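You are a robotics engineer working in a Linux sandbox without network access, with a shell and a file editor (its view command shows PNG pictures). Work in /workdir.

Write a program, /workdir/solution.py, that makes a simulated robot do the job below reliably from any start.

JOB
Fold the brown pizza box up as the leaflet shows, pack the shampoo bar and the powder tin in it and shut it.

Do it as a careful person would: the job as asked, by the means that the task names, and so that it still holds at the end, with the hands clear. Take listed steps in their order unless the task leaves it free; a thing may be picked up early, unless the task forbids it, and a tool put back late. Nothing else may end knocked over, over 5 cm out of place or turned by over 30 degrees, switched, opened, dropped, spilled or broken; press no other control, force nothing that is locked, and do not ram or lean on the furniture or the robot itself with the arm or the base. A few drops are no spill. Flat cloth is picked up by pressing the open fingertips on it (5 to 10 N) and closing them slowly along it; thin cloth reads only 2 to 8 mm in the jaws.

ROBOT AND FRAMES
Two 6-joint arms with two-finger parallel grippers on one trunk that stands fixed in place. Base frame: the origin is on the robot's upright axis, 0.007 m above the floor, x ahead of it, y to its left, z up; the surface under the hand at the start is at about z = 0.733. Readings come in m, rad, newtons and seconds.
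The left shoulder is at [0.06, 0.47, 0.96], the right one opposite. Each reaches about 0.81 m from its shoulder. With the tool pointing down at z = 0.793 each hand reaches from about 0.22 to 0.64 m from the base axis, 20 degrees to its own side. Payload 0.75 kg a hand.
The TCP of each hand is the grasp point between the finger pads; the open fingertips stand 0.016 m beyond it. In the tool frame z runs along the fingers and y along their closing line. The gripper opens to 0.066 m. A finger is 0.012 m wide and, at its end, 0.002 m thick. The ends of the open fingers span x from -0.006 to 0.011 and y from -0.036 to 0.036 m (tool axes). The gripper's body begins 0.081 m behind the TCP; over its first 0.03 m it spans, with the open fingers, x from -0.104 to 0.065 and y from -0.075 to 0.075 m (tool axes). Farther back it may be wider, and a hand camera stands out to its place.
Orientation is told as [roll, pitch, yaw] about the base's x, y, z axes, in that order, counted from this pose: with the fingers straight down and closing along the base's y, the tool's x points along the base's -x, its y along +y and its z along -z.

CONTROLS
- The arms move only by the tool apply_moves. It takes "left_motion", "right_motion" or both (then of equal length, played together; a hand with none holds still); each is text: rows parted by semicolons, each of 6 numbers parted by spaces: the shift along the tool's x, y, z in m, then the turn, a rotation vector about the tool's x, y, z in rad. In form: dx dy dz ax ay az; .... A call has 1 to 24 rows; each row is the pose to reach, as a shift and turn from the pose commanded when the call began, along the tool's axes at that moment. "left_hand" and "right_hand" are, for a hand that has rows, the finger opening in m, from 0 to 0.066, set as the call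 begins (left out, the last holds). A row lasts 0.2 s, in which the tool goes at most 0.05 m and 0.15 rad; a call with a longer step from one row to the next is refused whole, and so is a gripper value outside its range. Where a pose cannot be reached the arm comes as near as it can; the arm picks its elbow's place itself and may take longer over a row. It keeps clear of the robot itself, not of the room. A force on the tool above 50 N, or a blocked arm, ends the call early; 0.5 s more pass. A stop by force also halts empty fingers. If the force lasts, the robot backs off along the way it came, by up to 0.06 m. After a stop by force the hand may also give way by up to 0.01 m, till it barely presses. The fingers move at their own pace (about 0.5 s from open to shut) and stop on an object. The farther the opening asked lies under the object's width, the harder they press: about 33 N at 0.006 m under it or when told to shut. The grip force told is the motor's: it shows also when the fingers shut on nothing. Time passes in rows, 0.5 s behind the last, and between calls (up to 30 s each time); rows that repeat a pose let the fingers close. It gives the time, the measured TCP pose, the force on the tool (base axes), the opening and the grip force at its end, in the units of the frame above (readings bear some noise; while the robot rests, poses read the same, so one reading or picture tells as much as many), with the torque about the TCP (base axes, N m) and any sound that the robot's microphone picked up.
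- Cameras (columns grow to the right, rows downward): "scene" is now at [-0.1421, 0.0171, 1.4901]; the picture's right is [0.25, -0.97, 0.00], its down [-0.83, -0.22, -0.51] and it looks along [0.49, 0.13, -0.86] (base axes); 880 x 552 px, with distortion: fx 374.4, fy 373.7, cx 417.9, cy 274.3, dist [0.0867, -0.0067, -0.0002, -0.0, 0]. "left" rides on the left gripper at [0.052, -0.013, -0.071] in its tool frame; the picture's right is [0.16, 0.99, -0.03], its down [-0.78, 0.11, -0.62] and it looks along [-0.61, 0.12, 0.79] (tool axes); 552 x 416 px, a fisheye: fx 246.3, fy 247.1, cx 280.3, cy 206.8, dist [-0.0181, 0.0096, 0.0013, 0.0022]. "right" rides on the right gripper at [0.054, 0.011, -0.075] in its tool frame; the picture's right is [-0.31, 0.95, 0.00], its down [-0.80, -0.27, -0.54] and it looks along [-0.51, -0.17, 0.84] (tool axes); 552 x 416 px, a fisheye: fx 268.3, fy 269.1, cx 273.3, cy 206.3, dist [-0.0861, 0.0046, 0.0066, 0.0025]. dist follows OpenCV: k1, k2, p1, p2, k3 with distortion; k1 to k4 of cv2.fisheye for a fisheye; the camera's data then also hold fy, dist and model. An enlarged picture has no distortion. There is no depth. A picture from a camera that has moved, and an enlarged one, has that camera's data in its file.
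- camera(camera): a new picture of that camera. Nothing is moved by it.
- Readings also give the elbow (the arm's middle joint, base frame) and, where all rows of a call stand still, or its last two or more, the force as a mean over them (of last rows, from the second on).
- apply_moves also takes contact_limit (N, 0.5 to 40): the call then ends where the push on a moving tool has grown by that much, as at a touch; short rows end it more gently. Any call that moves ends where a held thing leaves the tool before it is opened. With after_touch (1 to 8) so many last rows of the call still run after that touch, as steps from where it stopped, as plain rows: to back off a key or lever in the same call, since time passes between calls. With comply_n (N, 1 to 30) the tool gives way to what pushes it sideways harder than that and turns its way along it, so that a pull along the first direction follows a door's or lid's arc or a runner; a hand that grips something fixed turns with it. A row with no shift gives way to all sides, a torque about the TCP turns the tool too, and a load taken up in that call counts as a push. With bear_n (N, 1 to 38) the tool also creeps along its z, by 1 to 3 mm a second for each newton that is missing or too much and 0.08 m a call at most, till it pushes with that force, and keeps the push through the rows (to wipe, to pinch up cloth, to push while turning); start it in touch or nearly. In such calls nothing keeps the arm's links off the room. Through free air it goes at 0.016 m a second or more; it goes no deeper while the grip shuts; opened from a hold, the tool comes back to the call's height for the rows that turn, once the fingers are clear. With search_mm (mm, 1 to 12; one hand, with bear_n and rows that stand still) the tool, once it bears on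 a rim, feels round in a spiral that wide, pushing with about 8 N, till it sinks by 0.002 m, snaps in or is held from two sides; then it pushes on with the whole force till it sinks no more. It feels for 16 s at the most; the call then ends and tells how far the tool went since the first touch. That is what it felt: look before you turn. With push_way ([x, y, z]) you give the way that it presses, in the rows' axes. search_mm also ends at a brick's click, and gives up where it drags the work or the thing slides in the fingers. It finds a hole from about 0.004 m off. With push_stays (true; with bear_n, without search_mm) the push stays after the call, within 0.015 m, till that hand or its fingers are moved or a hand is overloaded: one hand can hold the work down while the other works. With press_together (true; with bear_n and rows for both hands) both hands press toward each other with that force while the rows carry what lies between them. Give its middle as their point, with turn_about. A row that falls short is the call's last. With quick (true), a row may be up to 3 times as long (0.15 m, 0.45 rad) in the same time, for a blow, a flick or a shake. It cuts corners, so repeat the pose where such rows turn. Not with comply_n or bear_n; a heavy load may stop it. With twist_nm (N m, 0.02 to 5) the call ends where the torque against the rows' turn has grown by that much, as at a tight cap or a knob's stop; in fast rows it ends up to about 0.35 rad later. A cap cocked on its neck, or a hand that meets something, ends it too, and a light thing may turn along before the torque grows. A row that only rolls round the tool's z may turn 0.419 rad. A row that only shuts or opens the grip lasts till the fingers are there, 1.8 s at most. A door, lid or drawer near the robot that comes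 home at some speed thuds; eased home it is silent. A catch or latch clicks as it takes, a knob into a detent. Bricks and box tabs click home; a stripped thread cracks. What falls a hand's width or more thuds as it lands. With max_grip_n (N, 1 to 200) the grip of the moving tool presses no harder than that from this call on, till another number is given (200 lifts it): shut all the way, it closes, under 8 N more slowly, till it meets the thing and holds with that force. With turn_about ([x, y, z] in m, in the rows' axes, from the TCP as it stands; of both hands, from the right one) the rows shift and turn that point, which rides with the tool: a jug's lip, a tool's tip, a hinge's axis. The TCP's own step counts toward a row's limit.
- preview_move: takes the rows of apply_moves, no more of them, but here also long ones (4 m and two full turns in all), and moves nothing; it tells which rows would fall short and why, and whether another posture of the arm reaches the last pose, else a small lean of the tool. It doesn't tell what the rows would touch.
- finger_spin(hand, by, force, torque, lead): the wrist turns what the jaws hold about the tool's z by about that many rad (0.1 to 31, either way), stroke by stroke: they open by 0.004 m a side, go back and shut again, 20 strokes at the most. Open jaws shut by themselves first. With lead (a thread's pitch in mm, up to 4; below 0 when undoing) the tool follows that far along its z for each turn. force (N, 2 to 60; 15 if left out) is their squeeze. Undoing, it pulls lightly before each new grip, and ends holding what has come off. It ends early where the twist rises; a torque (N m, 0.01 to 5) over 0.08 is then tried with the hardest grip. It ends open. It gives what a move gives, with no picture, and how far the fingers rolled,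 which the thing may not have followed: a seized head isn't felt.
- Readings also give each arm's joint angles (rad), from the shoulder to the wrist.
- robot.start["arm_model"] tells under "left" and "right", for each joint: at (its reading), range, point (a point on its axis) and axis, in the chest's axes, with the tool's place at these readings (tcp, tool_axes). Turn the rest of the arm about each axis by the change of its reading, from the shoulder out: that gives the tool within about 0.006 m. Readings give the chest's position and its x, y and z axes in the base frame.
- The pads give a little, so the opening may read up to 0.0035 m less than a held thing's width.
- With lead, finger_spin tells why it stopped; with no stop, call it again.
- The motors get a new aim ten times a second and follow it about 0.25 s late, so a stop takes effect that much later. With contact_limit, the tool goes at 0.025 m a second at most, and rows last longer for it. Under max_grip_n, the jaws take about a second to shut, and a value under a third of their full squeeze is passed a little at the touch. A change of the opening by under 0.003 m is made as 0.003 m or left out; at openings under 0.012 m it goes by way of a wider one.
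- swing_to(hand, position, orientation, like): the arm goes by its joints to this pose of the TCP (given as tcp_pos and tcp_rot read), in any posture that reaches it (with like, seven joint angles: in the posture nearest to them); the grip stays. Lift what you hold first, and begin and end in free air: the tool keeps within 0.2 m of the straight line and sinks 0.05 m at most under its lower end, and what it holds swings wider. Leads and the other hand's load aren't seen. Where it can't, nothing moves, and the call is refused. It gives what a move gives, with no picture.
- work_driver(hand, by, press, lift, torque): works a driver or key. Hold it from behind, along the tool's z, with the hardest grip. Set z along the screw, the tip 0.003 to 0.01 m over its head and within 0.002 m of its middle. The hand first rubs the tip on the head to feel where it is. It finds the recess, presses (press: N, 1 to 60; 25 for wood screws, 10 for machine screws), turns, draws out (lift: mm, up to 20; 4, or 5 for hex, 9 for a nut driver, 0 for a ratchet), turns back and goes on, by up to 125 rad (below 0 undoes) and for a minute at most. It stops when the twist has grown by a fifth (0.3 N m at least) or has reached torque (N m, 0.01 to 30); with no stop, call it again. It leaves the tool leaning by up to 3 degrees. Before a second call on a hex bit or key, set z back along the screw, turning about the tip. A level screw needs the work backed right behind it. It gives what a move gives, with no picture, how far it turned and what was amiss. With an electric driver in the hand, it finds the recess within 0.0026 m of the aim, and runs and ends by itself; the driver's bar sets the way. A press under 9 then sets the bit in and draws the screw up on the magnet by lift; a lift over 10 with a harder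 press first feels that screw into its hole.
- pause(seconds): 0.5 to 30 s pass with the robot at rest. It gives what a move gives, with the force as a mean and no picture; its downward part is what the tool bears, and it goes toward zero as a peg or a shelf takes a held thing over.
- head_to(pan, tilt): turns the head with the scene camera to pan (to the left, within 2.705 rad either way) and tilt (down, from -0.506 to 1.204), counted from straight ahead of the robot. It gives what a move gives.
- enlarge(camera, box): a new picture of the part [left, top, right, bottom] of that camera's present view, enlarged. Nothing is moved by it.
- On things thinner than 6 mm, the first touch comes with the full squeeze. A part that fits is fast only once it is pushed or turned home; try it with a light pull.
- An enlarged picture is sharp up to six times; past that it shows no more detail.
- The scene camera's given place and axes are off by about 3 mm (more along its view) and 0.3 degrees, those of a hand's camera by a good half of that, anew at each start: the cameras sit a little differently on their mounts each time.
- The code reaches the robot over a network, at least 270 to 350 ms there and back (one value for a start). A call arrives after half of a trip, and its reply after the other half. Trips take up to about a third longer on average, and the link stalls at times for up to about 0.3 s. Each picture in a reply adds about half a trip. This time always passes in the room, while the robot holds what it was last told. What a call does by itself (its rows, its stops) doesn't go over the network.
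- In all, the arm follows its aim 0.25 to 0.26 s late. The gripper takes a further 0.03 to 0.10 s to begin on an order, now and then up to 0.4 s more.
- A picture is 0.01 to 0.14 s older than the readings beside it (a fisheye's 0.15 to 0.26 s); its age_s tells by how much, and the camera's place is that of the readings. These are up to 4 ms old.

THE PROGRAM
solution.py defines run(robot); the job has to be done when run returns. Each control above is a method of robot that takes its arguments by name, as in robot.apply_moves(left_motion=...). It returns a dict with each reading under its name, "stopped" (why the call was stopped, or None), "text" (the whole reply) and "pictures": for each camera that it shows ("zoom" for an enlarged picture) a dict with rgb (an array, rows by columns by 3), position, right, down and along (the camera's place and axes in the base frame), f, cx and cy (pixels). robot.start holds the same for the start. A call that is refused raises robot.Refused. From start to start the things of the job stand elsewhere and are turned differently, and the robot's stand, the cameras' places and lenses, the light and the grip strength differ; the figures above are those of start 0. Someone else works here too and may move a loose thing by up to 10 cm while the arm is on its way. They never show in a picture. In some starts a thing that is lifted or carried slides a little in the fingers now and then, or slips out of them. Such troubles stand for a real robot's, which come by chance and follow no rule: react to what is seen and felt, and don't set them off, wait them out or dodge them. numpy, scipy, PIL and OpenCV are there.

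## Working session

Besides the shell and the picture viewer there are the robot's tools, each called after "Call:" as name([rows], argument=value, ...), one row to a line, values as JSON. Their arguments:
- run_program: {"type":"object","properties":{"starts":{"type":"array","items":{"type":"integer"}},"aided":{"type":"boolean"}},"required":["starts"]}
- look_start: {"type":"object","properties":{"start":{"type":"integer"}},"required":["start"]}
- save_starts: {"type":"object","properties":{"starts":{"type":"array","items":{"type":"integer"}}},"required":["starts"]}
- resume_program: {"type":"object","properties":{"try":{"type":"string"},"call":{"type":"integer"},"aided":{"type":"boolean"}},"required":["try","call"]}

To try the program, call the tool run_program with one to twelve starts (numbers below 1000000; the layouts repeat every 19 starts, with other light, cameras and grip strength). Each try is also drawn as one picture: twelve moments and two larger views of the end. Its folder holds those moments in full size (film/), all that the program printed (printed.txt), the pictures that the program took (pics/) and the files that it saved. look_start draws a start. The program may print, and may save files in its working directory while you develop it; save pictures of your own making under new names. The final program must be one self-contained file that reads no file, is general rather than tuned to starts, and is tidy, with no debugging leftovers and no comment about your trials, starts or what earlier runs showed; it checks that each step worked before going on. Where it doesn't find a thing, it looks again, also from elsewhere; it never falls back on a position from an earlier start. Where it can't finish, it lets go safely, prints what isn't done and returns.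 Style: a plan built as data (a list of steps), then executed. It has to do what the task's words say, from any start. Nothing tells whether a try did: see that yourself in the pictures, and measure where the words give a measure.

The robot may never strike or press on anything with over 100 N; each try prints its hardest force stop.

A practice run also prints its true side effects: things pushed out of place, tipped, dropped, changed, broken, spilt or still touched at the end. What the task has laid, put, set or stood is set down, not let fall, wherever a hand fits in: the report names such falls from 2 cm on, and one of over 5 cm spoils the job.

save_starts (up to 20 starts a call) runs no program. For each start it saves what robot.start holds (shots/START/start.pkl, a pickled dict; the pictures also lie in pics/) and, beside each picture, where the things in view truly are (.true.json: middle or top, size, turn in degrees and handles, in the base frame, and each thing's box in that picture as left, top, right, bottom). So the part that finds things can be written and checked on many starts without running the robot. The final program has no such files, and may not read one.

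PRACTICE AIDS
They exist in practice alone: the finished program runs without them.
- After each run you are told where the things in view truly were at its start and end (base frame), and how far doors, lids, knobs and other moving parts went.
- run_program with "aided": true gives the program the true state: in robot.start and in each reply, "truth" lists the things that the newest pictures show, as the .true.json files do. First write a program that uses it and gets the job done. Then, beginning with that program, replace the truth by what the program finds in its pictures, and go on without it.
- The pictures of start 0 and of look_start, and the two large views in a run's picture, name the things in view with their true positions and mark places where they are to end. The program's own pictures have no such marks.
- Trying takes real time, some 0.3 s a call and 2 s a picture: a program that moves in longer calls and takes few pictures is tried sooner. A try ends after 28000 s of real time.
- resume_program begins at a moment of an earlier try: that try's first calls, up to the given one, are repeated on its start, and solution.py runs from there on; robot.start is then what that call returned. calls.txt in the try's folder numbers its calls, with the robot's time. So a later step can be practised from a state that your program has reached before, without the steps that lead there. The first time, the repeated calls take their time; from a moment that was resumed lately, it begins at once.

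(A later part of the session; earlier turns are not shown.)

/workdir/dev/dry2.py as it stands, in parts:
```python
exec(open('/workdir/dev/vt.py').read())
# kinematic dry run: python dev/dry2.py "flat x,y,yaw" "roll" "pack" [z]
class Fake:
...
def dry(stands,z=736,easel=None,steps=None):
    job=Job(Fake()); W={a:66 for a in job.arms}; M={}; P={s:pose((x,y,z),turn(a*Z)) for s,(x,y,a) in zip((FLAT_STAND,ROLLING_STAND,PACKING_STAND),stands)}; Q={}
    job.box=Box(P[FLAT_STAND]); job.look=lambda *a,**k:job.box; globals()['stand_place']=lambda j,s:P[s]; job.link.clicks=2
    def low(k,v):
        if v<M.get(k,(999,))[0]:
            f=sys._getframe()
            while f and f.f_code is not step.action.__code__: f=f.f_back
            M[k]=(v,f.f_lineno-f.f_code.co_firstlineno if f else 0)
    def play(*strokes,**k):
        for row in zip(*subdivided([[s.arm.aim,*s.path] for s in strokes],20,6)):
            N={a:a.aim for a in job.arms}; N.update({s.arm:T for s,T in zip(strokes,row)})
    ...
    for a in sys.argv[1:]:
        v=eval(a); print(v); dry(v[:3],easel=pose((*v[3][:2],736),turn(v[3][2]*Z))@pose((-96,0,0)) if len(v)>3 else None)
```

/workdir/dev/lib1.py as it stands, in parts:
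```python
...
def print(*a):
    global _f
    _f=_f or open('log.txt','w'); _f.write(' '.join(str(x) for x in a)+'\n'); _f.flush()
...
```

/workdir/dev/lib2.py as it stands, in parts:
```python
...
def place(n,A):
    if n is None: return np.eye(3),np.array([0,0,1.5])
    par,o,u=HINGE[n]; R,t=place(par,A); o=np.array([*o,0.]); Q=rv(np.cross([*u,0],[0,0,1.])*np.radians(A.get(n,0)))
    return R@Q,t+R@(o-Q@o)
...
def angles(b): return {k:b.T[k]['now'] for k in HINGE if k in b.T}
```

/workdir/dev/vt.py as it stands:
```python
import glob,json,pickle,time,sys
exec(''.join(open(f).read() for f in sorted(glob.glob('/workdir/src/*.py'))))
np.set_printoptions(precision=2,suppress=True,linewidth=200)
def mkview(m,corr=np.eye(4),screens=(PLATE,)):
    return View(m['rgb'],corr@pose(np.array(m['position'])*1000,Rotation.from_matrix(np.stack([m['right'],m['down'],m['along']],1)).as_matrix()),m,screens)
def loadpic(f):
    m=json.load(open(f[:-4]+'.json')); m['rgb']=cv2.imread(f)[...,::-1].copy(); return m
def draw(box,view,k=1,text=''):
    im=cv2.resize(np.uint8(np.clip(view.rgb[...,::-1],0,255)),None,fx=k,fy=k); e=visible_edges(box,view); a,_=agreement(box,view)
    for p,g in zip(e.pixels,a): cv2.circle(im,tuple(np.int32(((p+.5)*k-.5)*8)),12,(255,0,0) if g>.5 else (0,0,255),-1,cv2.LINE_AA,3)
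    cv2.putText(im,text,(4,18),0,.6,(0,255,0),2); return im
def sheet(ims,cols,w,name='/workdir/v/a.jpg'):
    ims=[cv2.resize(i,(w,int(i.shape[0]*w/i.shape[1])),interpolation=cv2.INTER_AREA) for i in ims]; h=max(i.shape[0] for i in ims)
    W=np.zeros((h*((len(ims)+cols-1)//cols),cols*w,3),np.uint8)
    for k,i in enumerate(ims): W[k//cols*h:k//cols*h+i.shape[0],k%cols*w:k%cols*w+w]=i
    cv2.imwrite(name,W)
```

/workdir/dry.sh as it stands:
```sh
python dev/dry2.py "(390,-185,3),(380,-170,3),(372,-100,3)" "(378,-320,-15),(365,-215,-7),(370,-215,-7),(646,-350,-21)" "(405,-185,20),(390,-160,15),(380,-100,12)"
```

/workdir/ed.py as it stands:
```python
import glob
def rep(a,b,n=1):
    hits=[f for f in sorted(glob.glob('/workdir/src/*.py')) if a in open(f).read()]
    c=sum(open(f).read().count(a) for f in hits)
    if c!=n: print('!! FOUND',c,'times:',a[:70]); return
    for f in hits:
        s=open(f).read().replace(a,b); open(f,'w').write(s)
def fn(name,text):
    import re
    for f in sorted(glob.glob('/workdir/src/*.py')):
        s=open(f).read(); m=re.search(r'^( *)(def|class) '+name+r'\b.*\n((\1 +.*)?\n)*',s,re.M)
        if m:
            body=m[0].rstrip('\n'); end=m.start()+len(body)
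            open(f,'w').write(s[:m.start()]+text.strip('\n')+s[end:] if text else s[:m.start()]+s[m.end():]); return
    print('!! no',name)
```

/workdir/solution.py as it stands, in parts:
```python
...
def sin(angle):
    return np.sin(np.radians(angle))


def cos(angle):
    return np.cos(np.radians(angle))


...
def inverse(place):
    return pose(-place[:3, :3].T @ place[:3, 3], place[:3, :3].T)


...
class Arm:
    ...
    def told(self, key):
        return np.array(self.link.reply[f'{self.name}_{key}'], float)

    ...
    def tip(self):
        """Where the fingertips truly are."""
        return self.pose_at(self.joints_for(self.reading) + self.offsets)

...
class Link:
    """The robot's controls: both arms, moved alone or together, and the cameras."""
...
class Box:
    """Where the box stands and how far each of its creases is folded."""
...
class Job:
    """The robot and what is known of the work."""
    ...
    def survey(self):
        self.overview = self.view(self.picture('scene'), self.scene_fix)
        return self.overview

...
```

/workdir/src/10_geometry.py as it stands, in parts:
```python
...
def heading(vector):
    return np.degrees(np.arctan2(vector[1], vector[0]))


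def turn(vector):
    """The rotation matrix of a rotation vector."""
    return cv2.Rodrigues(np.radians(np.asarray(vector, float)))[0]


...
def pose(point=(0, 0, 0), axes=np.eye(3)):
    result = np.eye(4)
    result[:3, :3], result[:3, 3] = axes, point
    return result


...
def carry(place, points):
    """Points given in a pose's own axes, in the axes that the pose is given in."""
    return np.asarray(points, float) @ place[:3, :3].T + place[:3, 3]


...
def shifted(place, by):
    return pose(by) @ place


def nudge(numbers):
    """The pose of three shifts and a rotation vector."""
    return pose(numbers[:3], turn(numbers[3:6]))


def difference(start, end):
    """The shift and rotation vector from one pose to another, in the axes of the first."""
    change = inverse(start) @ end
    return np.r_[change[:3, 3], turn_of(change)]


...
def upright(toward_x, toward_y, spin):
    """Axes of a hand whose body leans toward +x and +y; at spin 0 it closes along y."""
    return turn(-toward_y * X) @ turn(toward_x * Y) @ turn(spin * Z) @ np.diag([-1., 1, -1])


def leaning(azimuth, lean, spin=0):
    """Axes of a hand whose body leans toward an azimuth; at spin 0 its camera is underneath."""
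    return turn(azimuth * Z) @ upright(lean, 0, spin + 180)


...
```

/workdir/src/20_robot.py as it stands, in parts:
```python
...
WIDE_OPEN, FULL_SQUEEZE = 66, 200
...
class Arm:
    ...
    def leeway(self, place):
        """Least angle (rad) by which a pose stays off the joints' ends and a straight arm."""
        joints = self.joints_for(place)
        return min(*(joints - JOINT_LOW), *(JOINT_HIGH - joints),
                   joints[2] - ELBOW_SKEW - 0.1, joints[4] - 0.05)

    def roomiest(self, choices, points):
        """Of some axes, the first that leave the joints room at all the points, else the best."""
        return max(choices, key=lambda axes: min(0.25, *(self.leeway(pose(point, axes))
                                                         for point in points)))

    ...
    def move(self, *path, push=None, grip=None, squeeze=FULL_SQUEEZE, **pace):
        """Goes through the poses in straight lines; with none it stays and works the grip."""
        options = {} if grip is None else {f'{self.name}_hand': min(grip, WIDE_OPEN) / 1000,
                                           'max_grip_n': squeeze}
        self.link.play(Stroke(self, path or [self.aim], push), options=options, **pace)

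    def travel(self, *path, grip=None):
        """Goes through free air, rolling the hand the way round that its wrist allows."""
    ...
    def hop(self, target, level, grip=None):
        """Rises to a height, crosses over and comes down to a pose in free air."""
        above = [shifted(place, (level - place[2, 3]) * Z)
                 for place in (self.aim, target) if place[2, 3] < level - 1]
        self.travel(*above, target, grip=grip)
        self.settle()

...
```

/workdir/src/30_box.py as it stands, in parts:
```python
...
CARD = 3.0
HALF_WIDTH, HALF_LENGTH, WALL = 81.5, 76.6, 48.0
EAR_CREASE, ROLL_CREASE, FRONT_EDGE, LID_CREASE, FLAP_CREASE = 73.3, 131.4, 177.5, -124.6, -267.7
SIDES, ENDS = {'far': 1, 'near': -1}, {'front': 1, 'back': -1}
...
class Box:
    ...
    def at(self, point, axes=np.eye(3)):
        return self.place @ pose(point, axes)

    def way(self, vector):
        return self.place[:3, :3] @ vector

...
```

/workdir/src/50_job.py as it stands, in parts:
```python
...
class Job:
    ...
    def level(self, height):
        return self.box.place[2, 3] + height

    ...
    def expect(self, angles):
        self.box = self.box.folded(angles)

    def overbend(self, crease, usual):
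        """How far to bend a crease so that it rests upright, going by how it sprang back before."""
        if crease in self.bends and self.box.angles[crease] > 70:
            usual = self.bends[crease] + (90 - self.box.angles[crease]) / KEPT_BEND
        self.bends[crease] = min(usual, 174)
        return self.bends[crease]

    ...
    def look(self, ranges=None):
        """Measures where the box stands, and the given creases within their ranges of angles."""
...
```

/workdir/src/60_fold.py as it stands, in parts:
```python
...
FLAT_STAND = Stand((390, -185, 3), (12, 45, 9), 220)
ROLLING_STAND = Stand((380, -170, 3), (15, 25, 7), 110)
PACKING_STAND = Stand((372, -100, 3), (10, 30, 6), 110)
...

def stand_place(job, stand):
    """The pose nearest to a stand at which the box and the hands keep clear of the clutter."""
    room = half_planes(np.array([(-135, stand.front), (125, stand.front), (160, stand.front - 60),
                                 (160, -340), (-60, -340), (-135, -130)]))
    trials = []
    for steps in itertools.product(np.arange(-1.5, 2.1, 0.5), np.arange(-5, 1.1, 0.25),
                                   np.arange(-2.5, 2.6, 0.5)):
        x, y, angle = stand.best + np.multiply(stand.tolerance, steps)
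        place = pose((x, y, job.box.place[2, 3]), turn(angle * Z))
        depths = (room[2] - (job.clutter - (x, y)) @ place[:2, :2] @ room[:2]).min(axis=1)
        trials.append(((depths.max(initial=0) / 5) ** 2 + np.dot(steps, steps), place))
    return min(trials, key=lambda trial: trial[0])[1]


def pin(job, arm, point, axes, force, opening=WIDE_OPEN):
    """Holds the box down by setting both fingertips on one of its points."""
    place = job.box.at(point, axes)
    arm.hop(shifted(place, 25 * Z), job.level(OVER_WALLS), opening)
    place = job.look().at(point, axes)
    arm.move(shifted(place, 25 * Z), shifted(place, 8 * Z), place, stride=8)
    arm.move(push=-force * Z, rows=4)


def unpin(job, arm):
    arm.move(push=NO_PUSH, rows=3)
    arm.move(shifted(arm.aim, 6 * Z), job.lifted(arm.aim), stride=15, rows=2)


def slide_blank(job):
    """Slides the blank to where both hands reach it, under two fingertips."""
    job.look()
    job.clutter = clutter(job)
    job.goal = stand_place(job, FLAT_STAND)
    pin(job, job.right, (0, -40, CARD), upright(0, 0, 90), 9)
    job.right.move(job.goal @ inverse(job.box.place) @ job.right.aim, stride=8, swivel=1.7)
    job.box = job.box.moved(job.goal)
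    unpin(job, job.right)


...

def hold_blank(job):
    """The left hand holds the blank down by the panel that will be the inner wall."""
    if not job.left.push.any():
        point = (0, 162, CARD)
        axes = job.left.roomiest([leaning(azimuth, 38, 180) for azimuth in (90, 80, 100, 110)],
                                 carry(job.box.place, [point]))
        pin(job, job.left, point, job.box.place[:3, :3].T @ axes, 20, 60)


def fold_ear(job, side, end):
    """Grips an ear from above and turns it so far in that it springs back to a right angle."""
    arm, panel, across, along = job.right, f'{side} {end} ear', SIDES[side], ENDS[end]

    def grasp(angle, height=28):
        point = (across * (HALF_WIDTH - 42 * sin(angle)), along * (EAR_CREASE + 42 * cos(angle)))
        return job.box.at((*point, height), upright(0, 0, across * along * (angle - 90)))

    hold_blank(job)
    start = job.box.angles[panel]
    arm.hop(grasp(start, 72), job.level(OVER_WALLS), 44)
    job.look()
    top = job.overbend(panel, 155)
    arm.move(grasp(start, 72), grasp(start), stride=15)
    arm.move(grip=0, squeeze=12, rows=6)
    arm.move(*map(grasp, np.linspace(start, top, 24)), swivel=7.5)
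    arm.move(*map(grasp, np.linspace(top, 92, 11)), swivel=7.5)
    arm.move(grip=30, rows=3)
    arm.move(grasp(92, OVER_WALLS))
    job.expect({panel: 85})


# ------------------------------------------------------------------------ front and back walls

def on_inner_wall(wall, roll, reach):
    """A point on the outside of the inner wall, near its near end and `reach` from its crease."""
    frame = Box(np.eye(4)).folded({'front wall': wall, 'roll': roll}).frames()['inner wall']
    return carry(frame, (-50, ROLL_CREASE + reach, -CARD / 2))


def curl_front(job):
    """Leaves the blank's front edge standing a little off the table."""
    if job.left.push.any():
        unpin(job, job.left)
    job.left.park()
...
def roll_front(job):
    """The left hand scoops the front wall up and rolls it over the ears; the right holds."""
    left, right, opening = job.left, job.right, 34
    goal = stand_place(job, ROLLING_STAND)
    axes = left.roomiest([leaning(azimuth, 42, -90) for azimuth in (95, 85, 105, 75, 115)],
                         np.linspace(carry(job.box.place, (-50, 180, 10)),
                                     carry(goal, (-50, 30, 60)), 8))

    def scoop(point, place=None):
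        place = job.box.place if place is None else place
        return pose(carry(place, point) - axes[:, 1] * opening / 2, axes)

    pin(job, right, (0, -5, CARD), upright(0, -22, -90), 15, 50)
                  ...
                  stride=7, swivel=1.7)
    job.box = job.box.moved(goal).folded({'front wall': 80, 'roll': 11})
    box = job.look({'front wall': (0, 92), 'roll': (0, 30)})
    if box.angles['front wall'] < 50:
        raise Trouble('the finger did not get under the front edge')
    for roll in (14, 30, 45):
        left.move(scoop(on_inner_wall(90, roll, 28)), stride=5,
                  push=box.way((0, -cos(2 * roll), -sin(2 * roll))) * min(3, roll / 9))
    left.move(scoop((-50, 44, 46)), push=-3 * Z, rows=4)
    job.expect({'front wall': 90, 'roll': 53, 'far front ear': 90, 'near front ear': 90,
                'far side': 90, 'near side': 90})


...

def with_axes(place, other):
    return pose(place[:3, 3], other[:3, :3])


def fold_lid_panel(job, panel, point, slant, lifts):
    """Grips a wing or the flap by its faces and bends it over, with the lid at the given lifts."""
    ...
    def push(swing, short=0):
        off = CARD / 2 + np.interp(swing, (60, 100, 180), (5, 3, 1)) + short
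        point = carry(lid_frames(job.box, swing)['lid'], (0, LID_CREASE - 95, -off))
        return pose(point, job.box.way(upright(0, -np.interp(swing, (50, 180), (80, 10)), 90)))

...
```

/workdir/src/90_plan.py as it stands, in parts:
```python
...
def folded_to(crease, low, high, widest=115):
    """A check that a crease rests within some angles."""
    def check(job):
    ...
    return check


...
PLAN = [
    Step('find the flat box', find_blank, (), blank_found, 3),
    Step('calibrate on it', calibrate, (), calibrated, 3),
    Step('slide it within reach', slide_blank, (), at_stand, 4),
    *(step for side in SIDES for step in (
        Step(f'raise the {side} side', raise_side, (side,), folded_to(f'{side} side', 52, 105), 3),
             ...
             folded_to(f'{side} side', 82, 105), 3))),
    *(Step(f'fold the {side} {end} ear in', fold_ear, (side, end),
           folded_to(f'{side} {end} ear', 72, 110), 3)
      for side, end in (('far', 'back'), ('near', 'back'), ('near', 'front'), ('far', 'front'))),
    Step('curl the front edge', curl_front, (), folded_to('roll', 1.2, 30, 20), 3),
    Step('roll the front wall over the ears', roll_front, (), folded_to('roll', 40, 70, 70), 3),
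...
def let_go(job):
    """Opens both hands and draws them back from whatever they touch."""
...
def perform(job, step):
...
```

View /workdir/v/a.jpg

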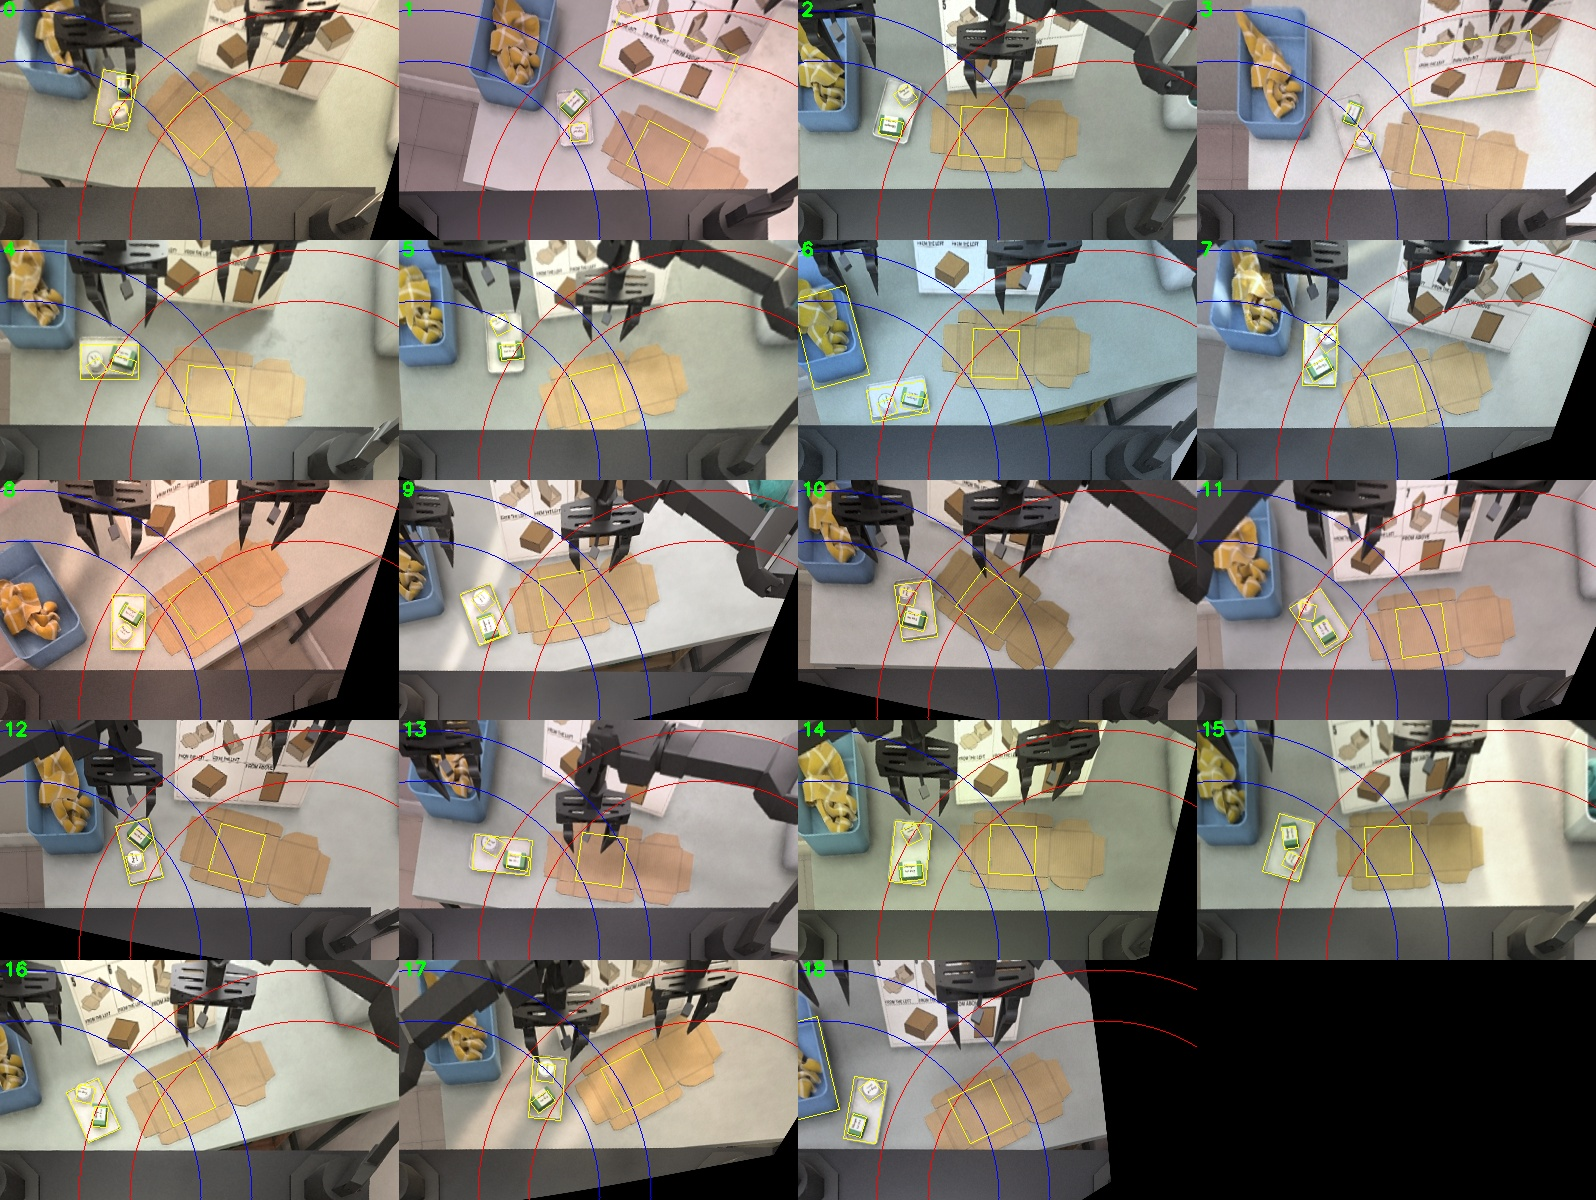

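```bash
cd /workdir && python - <<'EOF'
from ed import *
rep('''ROLLING_STAND = Stand((380, -170, 3), (15, 25, 7), 110)''','''EAR_STAND = Stand((350, -185, 3), (12, 45, 7), 220)
ROLLING_STAND = Stand((355, -175, 3), (15, 25, 7), 110)''')
rep('def slide_blank(job):','def slide_blank(job, stand):')
rep('stand_place(job, FLAT_STAND)','stand_place(job, stand)')
rep("slide_blank, (), at_stand, 4),","slide_blank, (FLAT_STAND,), at_stand, 4),")
rep('''    *(Step(f'fold the {side} {end} ear in\'''','''    Step('slide it nearer', slide_blank, (EAR_STAND,), at_stand, 4),
    *(Step(f'fold the {side} {end} ear in\'''')
rep('''
      for side, end in (('far', 'back'), ('near', 'back'), ('near', 'front'), ('far', 'front'))),''',''' for side in SIDES for end in ENDS),''')
fn('hold_blank','''
def hold_blank(job, across):
    """The left hand holds the blank down by its front edge, to one side of the middle."""
    point = (across * 44, 164, CARD)
    azimuths = heading(job.box.way(Y)) - across * np.array([15, 25, 8])
    axes = job.left.roomiest([leaning(azimuth, 37) for azimuth in azimuths],
                             carry(job.box.place, [point]))
    pin(job, job.left, point, job.box.place[:3, :3].T @ axes, 20, 50)
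''')
rep('''    place = job.box.at(point, axes)
    arm.hop(''','''    place = job.box.at(point, axes)
    if arm.push.any():
        if np.linalg.norm(difference(arm.aim, place)[:3]) < 4:
            return
        unpin(job, arm)
    arm.hop(''')
rep('''    hold_blank(job)
    start = job.box.angles[panel]''','''    arm.travel(job.box.at((0, -40, OVER_WALLS), upright(0, 0, 0)))
    hold_blank(job, -across)
    start = job.box.angles[panel]''')
rep('leaning(azimuth, 42, -90) for azimuth in (95, 85, 105, 75, 115)','leaning(azimuth, 42, 90) for azimuth in (90, 82, 75, 100, 110)')
s=open('dev/dry2.py').read()
s=s.replace('(FLAT_STAND,ROLLING_STAND,PACKING_STAND)','(FLAT_STAND,EAR_STAND,ROLLING_STAND,PACKING_STAND)').replace('v[:3]','v[:4]').replace('v[3]','v[4]').replace('len(v)>3','len(v)>4').replace("job.link.clicks=2","job.link.clicks=2; globals()['clutter']=lambda j:0")
open('dev/dry2.py','w').write(s)
open('dry.sh','w').write('python dev/dry2.py "(390,-185,3),(350,-185,3),(355,-175,3),(372,-100,3)" "(378,-320,-15),(340,-315,-4),(350,-215,-4),(370,-215,-7),(646,-350,-21)" "(405,-185,20),(385,-160,18),(385,-160,15),(380,-100,12)"\n')
EOF
sh dry.sh
```

```text
((390, -185, 3), (350, -185, 3), (355, -175, 3), (372, -100, 3))
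   fold the far front ear in l.sing=11@9
   fold the near front ear in hands=0@16 l.sing=11@9
   lock its tabs hands=0@10
   fold the near wing r.q5=11@20
((378, -320, -15), (340, -315, -4), (350, -215, -4), (370, -215, -7), (646, -350, -21))
   raise the near side r.plate=8@7
   fold the near front ear in l.reach=-43@9 the work is out of reach of the left hand=0@0
   fold the near back ear in l.reach=-43@9 the work is out of reach of the left hand=0@0
   lock its tabs hands=0@10
   fold the near wing l.q1=9@11 r.plate=8@16 r.q5=10@20
   crease the near wing r.plate=11@17
   fold the far wing r.easel=11@14
   crease the far wing r.easel=14@17
   crease the lid r.q5=9@11
   shut the lid l.q1=9@37
((405, -185, 20), (385, -160, 18), (385, -160, 15), (380, -100, 12))
   raise the far side r.sing=12@14
   crease the far side r.sing=12@14
   crease the near side r.q1=10@14
   fold the far front ear in l.plate=0@9 l.sing=13@9
   fold the near front ear in hands=0@16 l.plate=0@9 l.sing=12@9
   lock its tabs hands=0@10
   fold the far wing r.reach=10@14 r.q1=12@14
```

```bash
cd /workdir && python - <<'EOF'
from ed import *
fn('hold_blank','''
def hold_blank(job):
    """The left hand holds the blank down by the panel that will be the inner wall."""
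    if not job.left.push.any():
        point = (-10, 163, CARD)
        axes = job.left.roomiest([leaning(azimuth, 40) for azimuth in (90, 80, 100, 110)],
                                 carry(job.box.place, [point]))
        pin(job, job.left, point, job.box.place[:3, :3].T @ axes, 20, 56)
''')
rep('''    if arm.push.any():
        if np.linalg.norm(difference(arm.aim, place)[:3]) < 4:
            return
        unpin(job, arm)
''','')
fn('fold_ear','''
def fold_ear(job, side, end, dodge):
    """Grips an ear from above and turns it so far in that it springs back to a right angle.

    At first the hand leans toward the ear's crease by `dodge`, to keep clear of the left one.
    """
    arm, panel, across, along = job.right, f'{side} {end} ear', SIDES[side], ENDS[end]

    def grasp(angle, height=28):
        outward = np.array([-across * sin(angle), along * cos(angle), 0])
        lean = turn(np.interp(angle, (45, 90), (dodge, 0)) * np.cross(outward, Z))
        return job.box.at((across * HALF_WIDTH, along * EAR_CREASE, height) + 42 * outward,
                          lean @ upright(0, 0, across * along * (angle - 90)))

    start = job.box.angles[panel]
    arm.travel(with_axes(job.box.at((0, -40, OVER_WALLS)), arm.aim))
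    hold_blank(job)
    arm.travel(with_axes(arm.aim, grasp(start)))
    arm.hop(grasp(start, 72), job.level(72), 44)
    job.look()
    top = job.overbend(panel, 155)
    arm.move(grasp(start, 72), grasp(start), stride=15)
    arm.move(grip=0, squeeze=12, rows=6)
    arm.move(*map(grasp, np.linspace(start, top, 24)), swivel=7.5)
    arm.move(*map(grasp, np.linspace(top, 92, 11)), swivel=7.5)
    arm.move(grip=30, rows=3)
    arm.move(grasp(92, OVER_WALLS))
    job.expect({panel: 85})
''')
fn('with_axes','')
rep('''def nudge(''','''def with_axes(place, other):
    return pose(place[:3, 3], other[:3, :3])


def nudge(''')
rep('''fold_ear, (side, end),
           folded_to(f'{side} {end} ear', 72, 110), 3) for side in SIDES for end in ENDS),''','''fold_ear, (side, end, dodge),
           folded_to(f'{side} {end} ear', 72, 110), 3)
      for side, end, dodge in (('far', 'back', 0), ('near', 'front', 28), ('near', 'back', 0),
                               ('far', 'front', 0))),''')
rep('''    left.move(scoop((-50, 44, 46)), push=-3 * Z, rows=4)
''','''    left.move(pose(carry(box.place, (-50, 44, 54)), axes), grip=0, push=-2 * Z, rows=3)
    left.move(box.at((-55, 44, 53), leaning(122, 38)), push=-3 * Z)
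    left.move(shifted(left.aim, -7 * Z), rows=4)
''')
EOF
sh dry.sh
```

```text
((390, -185, 3), (350, -185, 3), (355, -175, 3), (372, -100, 3))
   fold the near front ear in r.plate=3@22 hands=4@22 r.sing=6@22 r.jump=12@22
   fold the far front ear in hands=8@22
   curl the front edge hands=9@3
   roll the front wall over the ears l.plate=9@36
   fold the near wing r.q5=11@20
((378, -320, -15), (340, -315, -4), (350, -215, -4), (370, -215, -7), (646, -350, -21))
   raise the near side r.plate=8@7
   fold the near front ear in r.plate=2@22 hands=0@22 r.sing=5@22 r.jump=-278@22
   roll the front wall over the ears l.plate=13@36
   fold the near wing l.q1=9@11 r.plate=8@16 r.q5=10@20
   crease the near wing r.plate=11@17
   fold the far wing r.easel=11@14
   crease the far wing r.easel=14@17
   crease the lid r.q5=9@11
   shut the lid l.q1=9@37
((405, -185, 20), (385, -160, 18), (385, -160, 15), (380, -100, 12))
   raise the far side r.sing=12@14
   crease the far side r.sing=12@14
   crease the near side r.q1=10@14
   fold the near front ear in hands=7@22 r.sing=9@22
   fold the far front ear in hands=0@20
   curl the front edge hands=3@3
   fold the far wing r.reach=10@14 r.q1=12@14
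```

```bash
cd /workdir && python - <<'EOF'
from ed import *
fn('hold_blank','''
def hold_blank(job, across):
    """The left hand holds the blank down by its front edge, to one side of the middle."""
    point = (across * 22, 164, CARD)
    azimuths = heading(job.box.way(Y)) + np.array([0, -8, 8, -16, 16])
    axes = job.left.roomiest([leaning(azimuth, 40) for azimuth in azimuths],
                             carry(job.box.place, [point]))
    pin(job, job.left, point, job.box.place[:3, :3].T @ axes, 20, 56)
''')
rep('''    place = job.box.at(point, axes)
    arm.hop(''','''    place = job.box.at(point, axes)
    if arm.push.any():
        if np.linalg.norm(difference(arm.aim, place)[:3]) < 6:
            return
        unpin(job, arm)
    arm.hop(''')
fn('fold_ear','''
def fold_ear(job, side, end):
    """Grips an ear from above and turns it so far in that it springs back to a right angle.

    Where the wrist cannot roll far enough, the jaws start askew and close as the ear comes round.
    """
    arm, panel, across, along = job.right, f'{side} {end} ear', SIDES[side], ENDS[end]

    def grasp(angle, height=28):
        outward = np.array([-across * sin(angle), along * cos(angle), 0])
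        spin = heading(outward) + (0 if (side, end) == ('near', 'back') else 180)
        return job.box.at((across * HALF_WIDTH, along * EAR_CREASE, height) + 42 * outward,
                          upright(0, 0, spin))

    start = job.box.angles[panel]
    square = next(angle for angle in start + np.arange(0, 180, 3)
                  if min(arm.leeway(grasp(angle + by)) for by in range(0, 70, 5)) > 0.03)
    arm.travel(with_axes(job.box.at((0, -30, OVER_WALLS)), arm.aim))
    hold_blank(job, -across)
    arm.travel(with_axes(arm.aim, grasp(square)))
    arm.hop(with_axes(grasp(start, 64), arm.aim), job.level(64), WIDE_OPEN if square > start else 44)
    job.look()
    top = job.overbend(panel, 155)
    arm.move(*(with_axes(grasp(start, height), arm.aim) for height in (64, 34)), stride=15)
    for angle in np.arange(start + 12, square, 12):
        arm.move(with_axes(grasp(angle, 34), arm.aim), grip=10 + (square - angle) / 2, rows=2)
    arm.move(grasp(square))
    arm.move(grip=0, squeeze=12, rows=6)
    arm.move(*map(grasp, np.linspace(square, top, 24)), swivel=7.5)
    arm.move(*map(grasp, np.linspace(top, 92, 11)), swivel=7.5)
    arm.move(grip=30, rows=3)
    arm.move(grasp(100, 64))
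    job.expect({panel: 85})
''')
rep('''fold_ear, (side, end, dodge),
           folded_to(f'{side} {end} ear', 72, 110), 3)
      for side, end, dodge in (('far', 'back', 0), ('near', 'front', 28), ('near', 'back', 0),
                               ('far', 'front', 0))),''','''fold_ear, (side, end),
           folded_to(f'{side} {end} ear', 72, 110), 3) for side in SIDES for end in ENDS),''')
rep('ROLLING_STAND = Stand((355, -175, 3)','ROLLING_STAND = Stand((370, -175, 3)')
EOF
sed -i 's/(355,-175,3)/(370,-175,3)/; s/(350,-215,-4)/(365,-215,-4)/' dry.sh; sh dry.sh
```

```text
((390, -185, 3), (350, -185, 3), (370, -175, 3), (372, -100, 3))
   fold the near front ear in r.q5=5@25
   fold the near wing r.q5=11@20
((378, -320, -15), (340, -315, -4), (365, -215, -4), (370, -215, -7), (646, -350, -21))
   raise the near side r.plate=8@7
   fold the near front ear in hands=6@22 r.q5=3@25 l.q1=5@17
   curl the front edge l.q1=7@3
   fold the near wing l.q1=9@11 r.plate=8@16 r.q5=10@20
   crease the near wing r.plate=11@17
   fold the far wing r.easel=11@14
   crease the far wing r.easel=14@17
   crease the lid r.q5=9@11
   shut the lid l.q1=9@37
((405, -185, 20), (385, -160, 18), (385, -160, 15), (380, -100, 12))
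   raise the far side r.sing=12@14
   crease the far side r.sing=12@14
   crease the near side r.q1=10@14
   fold the far front ear in hands=0@27
   fold the near front ear in r.q5=5@18
   fold the far wing r.reach=10@14 r.q1=12@14
```

```bash
cd /workdir && python - <<'EOF'
from ed import *
rep("point = (across * 22, 164, CARD)","point = (24 if across > 0 else -40, 164, CARD)")
EOF
cat > dev/tail.py <<'EOF'


# ---- development tail
import pickle,time,sys,traceback
np.set_printoptions(precision=1,suppress=True,linewidth=200)
_f=open('log.txt','w')
def log(*a): print(*a,file=_f,flush=True)
TR={}; VIEWS={}; NP=[0]; NC=[0]; STATES={}; JOB=[None]; FRESH=set()
NAMES={'far side':'left side','near side':'right side','far front ear':'left front ear','near front ear':'right front ear','far back ear':'left back ear','near back ear':'right back ear','front wall':'front wall','roll':'inner wall','back wall':'back wall','lid':'lid','far wing':'left lid wing','near wing':'right lid wing','flap':'lid flap'}
SHORT=dict(zip(NAMES,'fs ns ffe nfe fbe nbe fw roll bw lid fwi nwi flap'.split()))
def note(r):
    if r.get('truth'): FRESH.clear()
    for t in r.get('truth') or []:
        n=t['name'].replace('brown pizza ','').replace('box ',''); TR[n]=t; FRESH.add(n)
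def tang(k):
    g=lambda n:TR.get(n,{}).get('now',0) or 0
    return (g('wall top')+g('inner wall'))/2 if k=='roll' else g(NAMES[k])
def tbox():
    if 'box' not in TR: return ''
    return f"{np.array(TR['box']['centre'])*1000} {TR['box'].get('yaw')}"
def angs(): return ' '.join(f"{SHORT[k]}={tang(k):.0f}" for k in NAMES if abs(tang(k))>=1)
LAST={}
_call=Link.call
def call(s,c,**k):
    r=_call(s,c,**k); NP[0]+=len(r.get('pictures') or {}); NC[0]+=1; note(r)
    if c=='apply_moves' and JOB[0] and JOB[0].box is not None:
        job=JOB[0]; f=sys._getframe(1); st=[]
        while f and f.f_code.co_name!='perform':
            if f.f_code.co_name not in('send','play','move'): st.append(f'{f.f_code.co_name}:{f.f_lineno-f.f_code.co_firstlineno}')
            f=f.f_back
        out=f" m{NC[0]} {'/'.join(st[::-1][:2])}"
        for a in job.arms:
            if a.name+'_motion' in k:
                out+=f" {a.name[0]} {carry(inverse(job.box.place),a.tip[:3,3])} e{job.box.place[:3,:3].T@(a.tip[:3,3]-a.aim[:3,3])} w{a.opening:.1f} F{np.round(a.told('contact_force')).astype(int)}"
        ch={n:tang(n) for n in NAMES if abs(tang(n)-LAST.get(n,0))>1.5}; LAST.update(ch)
        out+=' '+' '.join(f'{SHORT[n]}={v:.0f}' for n,v in ch.items())
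        if 'box' in TR:
            c=np.r_[np.array(TR['box']['centre'])*1000,TR['box'].get('yaw') or 0]
            if abs(c-LAST.get('box',0)).max()>1.5: LAST['box']=c; out+=f' box{c}'
        if r.get('heard'): out+=f" HEARD {r['heard']}"
        if r.get('stopped'): out+=' STOP '+r['stopped'][:90]
        log(' '.join(out.split()).replace('[ ','[').replace('. ',' ').replace('.]',']'))
    return r
Link.call=call
_view=Job.view
def view(s,p,fix):
    v=_view(s,p,fix); VIEWS[NP[0]]=(fix,v.screens,s.box and (s.box.place,s.box.angles)); return v
Job.view=view
_look=Job.look
def look(s,ranges=None,*a,**k):
    t=time.process_time(); b=_look(s,ranges,*a,**k); VIEWS[NP[0]]+=((b.place,b.angles),ranges,{n:tang(n) for n in NAMES},dict(TR.get('box',{})))
    e=np.r_[b.place[:2,3]-np.array(TR['box']['centre'][:2])*1000,heading(b.place[:,0])-(TR['box'].get('yaw') or 0)] if 'box' in TR else b.place[:3,3]
    log(f'L{NC[0]} pic{NP[0]} err{e}',' '.join(f'{SHORT[n]} {b.angles[n]:.0f}/{tang(n):.0f}' for n in ranges or {}),f'like {LIKE[0]:.2f} cpu{time.process_time()-t:.1f}'); return b
Job.look=look
LIKE=[0]; _like=likeness
def likeness(b,v): LIKE[0]=_like(b,v); return LIKE[0]
def freeze(job):
    d={k:v for k,v in job.__dict__.items() if k not in('link','arms','left','right','head_poses','overview','box')}
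    d=pickle.dumps(({k:({n:tuple(g) for n,g in v.items()} if k in('goods','packed') else v) for k,v in d.items()},job.box and (job.box.place,job.box.angles),[{k:v for k,v in a.__dict__.items() if k!='link'} for a in job.arms],
       {k:v for k,v in job.link.reply.items() if k not in('pictures','truth','text')},job.link.clicks,NC[0],TR)); return d
def thaw(robot,blob):
    d,box,arms,reply,clicks,NC[0],tr=pickle.loads(blob); TR.update(tr)
    for k,v in reply.items(): robot.start.setdefault(k,v)
    job=Job(robot); job.__dict__.update({k:({n:Good(*g) for n,g in v.items()} if k in('goods','packed') else v) for k,v in d.items()}); job.box=Box(*box); job.link.clicks=clicks
    for a,s in zip(job.arms,arms): a.__dict__.update(s)
    job.survey(); return job
def run(robot):
    note(robot.start); job=JOB[0]=thaw(robot,STATE) if STATE else Job(robot)
    names=[s.name for s in PLAN]; first=names.index(FIRST) if FIRST else 0
    try:
        for step in PLAN[first:]:
            STATES[step.name]=freeze(job); pickle.dump(STATES,open('state.pkl','wb'))
            log(f"S{NC[0]} t{job.link.reply['time_s']:.0f} {step.name} | {tbox()} {angs()}")
            if UNTIL and step.name.startswith(UNTIL): break
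            if not perform(job,step): print('FAILED',step.name); let_go(job); break
        if 'extra' in globals(): extra(job)
    except Exception: print(traceback.format_exc()[-900:])
    log(f"S{NC[0]} t{job.link.reply['time_s']:.0f} end | {tbox()} {angs()} cpu {time.process_time():.0f}")
    pickle.dump(VIEWS,open('views.pkl','wb'))
EOF
cat > mk.py <<'EOF'
# python mk.py [until=..] [try=045_start4 first=..] [extra=file]
import sys,glob,pickle
A=dict(a.split('=',1) for a in sys.argv[1:]); s=''.join(open(f).read() for f in sorted(glob.glob('/workdir/src/*.py'))); st=first=None
if 'final' not in A:
    if 'try' in A:
        S=pickle.load(open(f"/workdir/runs/{A['try']}/state.pkl",'rb')); first=[k for k in S if k.startswith(A['first'])][0]; st=S[first]; print('resume at call',pickle.loads(st)[5]); first=A.get('as',first)
    s+=open('/workdir/dev/tail.py').read()+(open(A['extra']).read() if 'extra' in A else '')+f"\nUNTIL={A.get('until')!r}\nFIRST={first!r}\nSTATE={st!r}\n"
open('/workdir/solution.py','w').write(s); compile(s,'s','exec')
EOF
tail -c 50 src/90_plan.py | od -c | tail -3; python mk.py; head -5 runs/044_start4/calls.txt | cut -c1-150
```

```text
0000040   a   c   k   e   d       a   n   d       s   h   u   t   .   '
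0000060   )  \n
0000062
1 1.4 s head_to
2 4.8 s apply_moves
3 7.9 s apply_moves
4 8.2 s camera
5 10.5 s enlarge
```

Call:
run_program(starts=[4], aided=true)

```text
start 4: the program ran to its end; ended at 486 s after 227 calls; force stops 0; side effects: none; picture: runs/045_start4/film.png
truly, at the start (base frame, m): brown pizza box middle [0.344, -0.149, 0.746], turned 175.0 degrees; shampoo bar middle [0.433, 0.139, 0.759], turned 73.0 degrees; brown pizza box inside top [0.344, -0.151, 0.748], turned 175.0 degrees; powder tin middle [0.422, 0.228, 0.759], turned 35.0 degrees; brown pizza box right side middle [0.239, -0.14, 0.746], turned to -0.0 degrees (shut 90.0, open 0.0); brown pizza box front wall middle [0.353, -0.049, 0.746], turned to -0.0 degrees (shut 90.0, open 0.0); brown pizza box inner wall middle [0.358, 0.005, 0.746], turned to 0.0 degrees (shut 90.0, open 0.0); brown pizza box back wall middle [0.335, -0.25, 0.746], turned to -0.0 degrees (shut 90.0, open 0.0); brown pizza box right front ear middle [0.248, -0.038, 0.746], turned to -0.0 degrees (shut 90.0, open 0.0); brown pizza box wall top middle [0.356, -0.022, 0.746], turned to -0.0 degrees (shut 90.0, open 0.0); brown pizza box left side middle [0.449, -0.159, 0.746], turned to -0.0 degrees (shut 90.0, open 0.0); brown pizza box right back ear middle [0.23, -0.24, 0.746], turned to 0.0 degrees (shut 90.0, open 0.0); brown pizza box left front ear middle [0.458, -0.057, 0.746], turned to -0.0 degrees (shut 90.0, open 0.0); brown pizza box left back ear middle [0.44, -0.259, 0.746], turned to 0.0 degrees (shut 90.0, open 0.0); goods tray middle [0.444, 0.186, 0.751], turned 0.0 degrees; brown pizza box lid middle [0.326, -0.345, 0.746], turned to 0.0 degrees (shut 90.0, open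 0.0)
truly, at the end (base frame, m): brown pizza box middle [0.49, -0.213, 0.746], turned -179.0 degrees; shampoo bar middle [0.433, 0.139, 0.759], turned 73.0 degrees; brown pizza box inside top [0.49, -0.215, 0.748], turned -179.0 degrees; powder tin middle [0.422, 0.228, 0.759], turned 35.0 degrees; brown pizza box right lid wing middle [0.396, -0.413, 0.746], turned to 0.3 degrees (shut 90.0, open 0.0); brown pizza box lid flap middle [0.492, -0.5, 0.746], turned to 0.0 degrees (shut 90.0, open 0.0); brown pizza box right back ear middle [0.385, -0.314, 0.747], turned to 0.7 degrees (shut 90.0, open 0.0); brown pizza box lid middle [0.492, -0.409, 0.746], turned to 0.0 degrees (shut 90.0, open 0.0); brown pizza box back wall middle [0.491, -0.314, 0.746], turned to -0.0 degrees (shut 90.0, open 0.0); brown pizza box right side middle [0.384, -0.214, 0.747], turned to 0.9 degrees (shut 90.0, open 0.0); brown pizza box left lid wing middle [0.587, -0.411, 0.746], turned to 0.1 degrees (shut 90.0, open 0.0); brown pizza box left back ear middle [0.578, -0.312, 0.77], turned to -0.5 degrees (shut 90.0, open 0.0); laundry tub middle [0.637, 0.403, 0.786], turned -91.0 degrees; checked towel middle [0.653, 0.427, 0.777], its own corners [[0.564, 0.415, 0.75], [0.619, 0.329, 0.759], [0.772, 0.508, 0.829], [0.578, 0.393, 0.815]], 18% lying open
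truly, parts that move: brown pizza box right side turns from 90 (shut) to 0 (open) degrees: -0 at the start, -0 to 1 on the way, 0.9 at the end; brown pizza box front wall turns from 90 (shut) to 0 (open) degrees: -0 at the start, -0 to 0.7 on the way, 0.5 at the end; brown pizza box inner wall turns from 90 (shut) to 0 (open) degrees: 0 at the start, 0 to 0 on the way, 0 at the end; brown pizza box back wall turns from 90 (shut) to 0 (open) degrees: -0 at the start, -0 to 0.2 on the way, -0 at the end; brown pizza box right front ear turns from 90 (shut) to 0 (open) degrees: -0 at the start, -0 to 0.7 on the way, 0.4 at the end; brown pizza box wall top turns from 90 (shut) to 0 (open) degrees: -0 at the start, -0 to -0 on the way, -0 at the end; brown pizza box left side turns from 90 (shut) to 0 (open) degrees: -0 at the start, -0 to 134.1 on the way, 76 at the end; brown pizza box right back ear turns from 90 (shut) to 0 (open) degrees: 0 at the start, 0 to 0.7 on the way, 0.7 at the end
Trying to find the flat box: the box is not to be made out.
Trying to find the flat box: the box is not to be made out.
Trying to raise the far side: the check did not pass.
Trying to raise the far side: it does not come off the table.
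Trying to raise the far side: the check did not pass.
FAILED raise the far side
```

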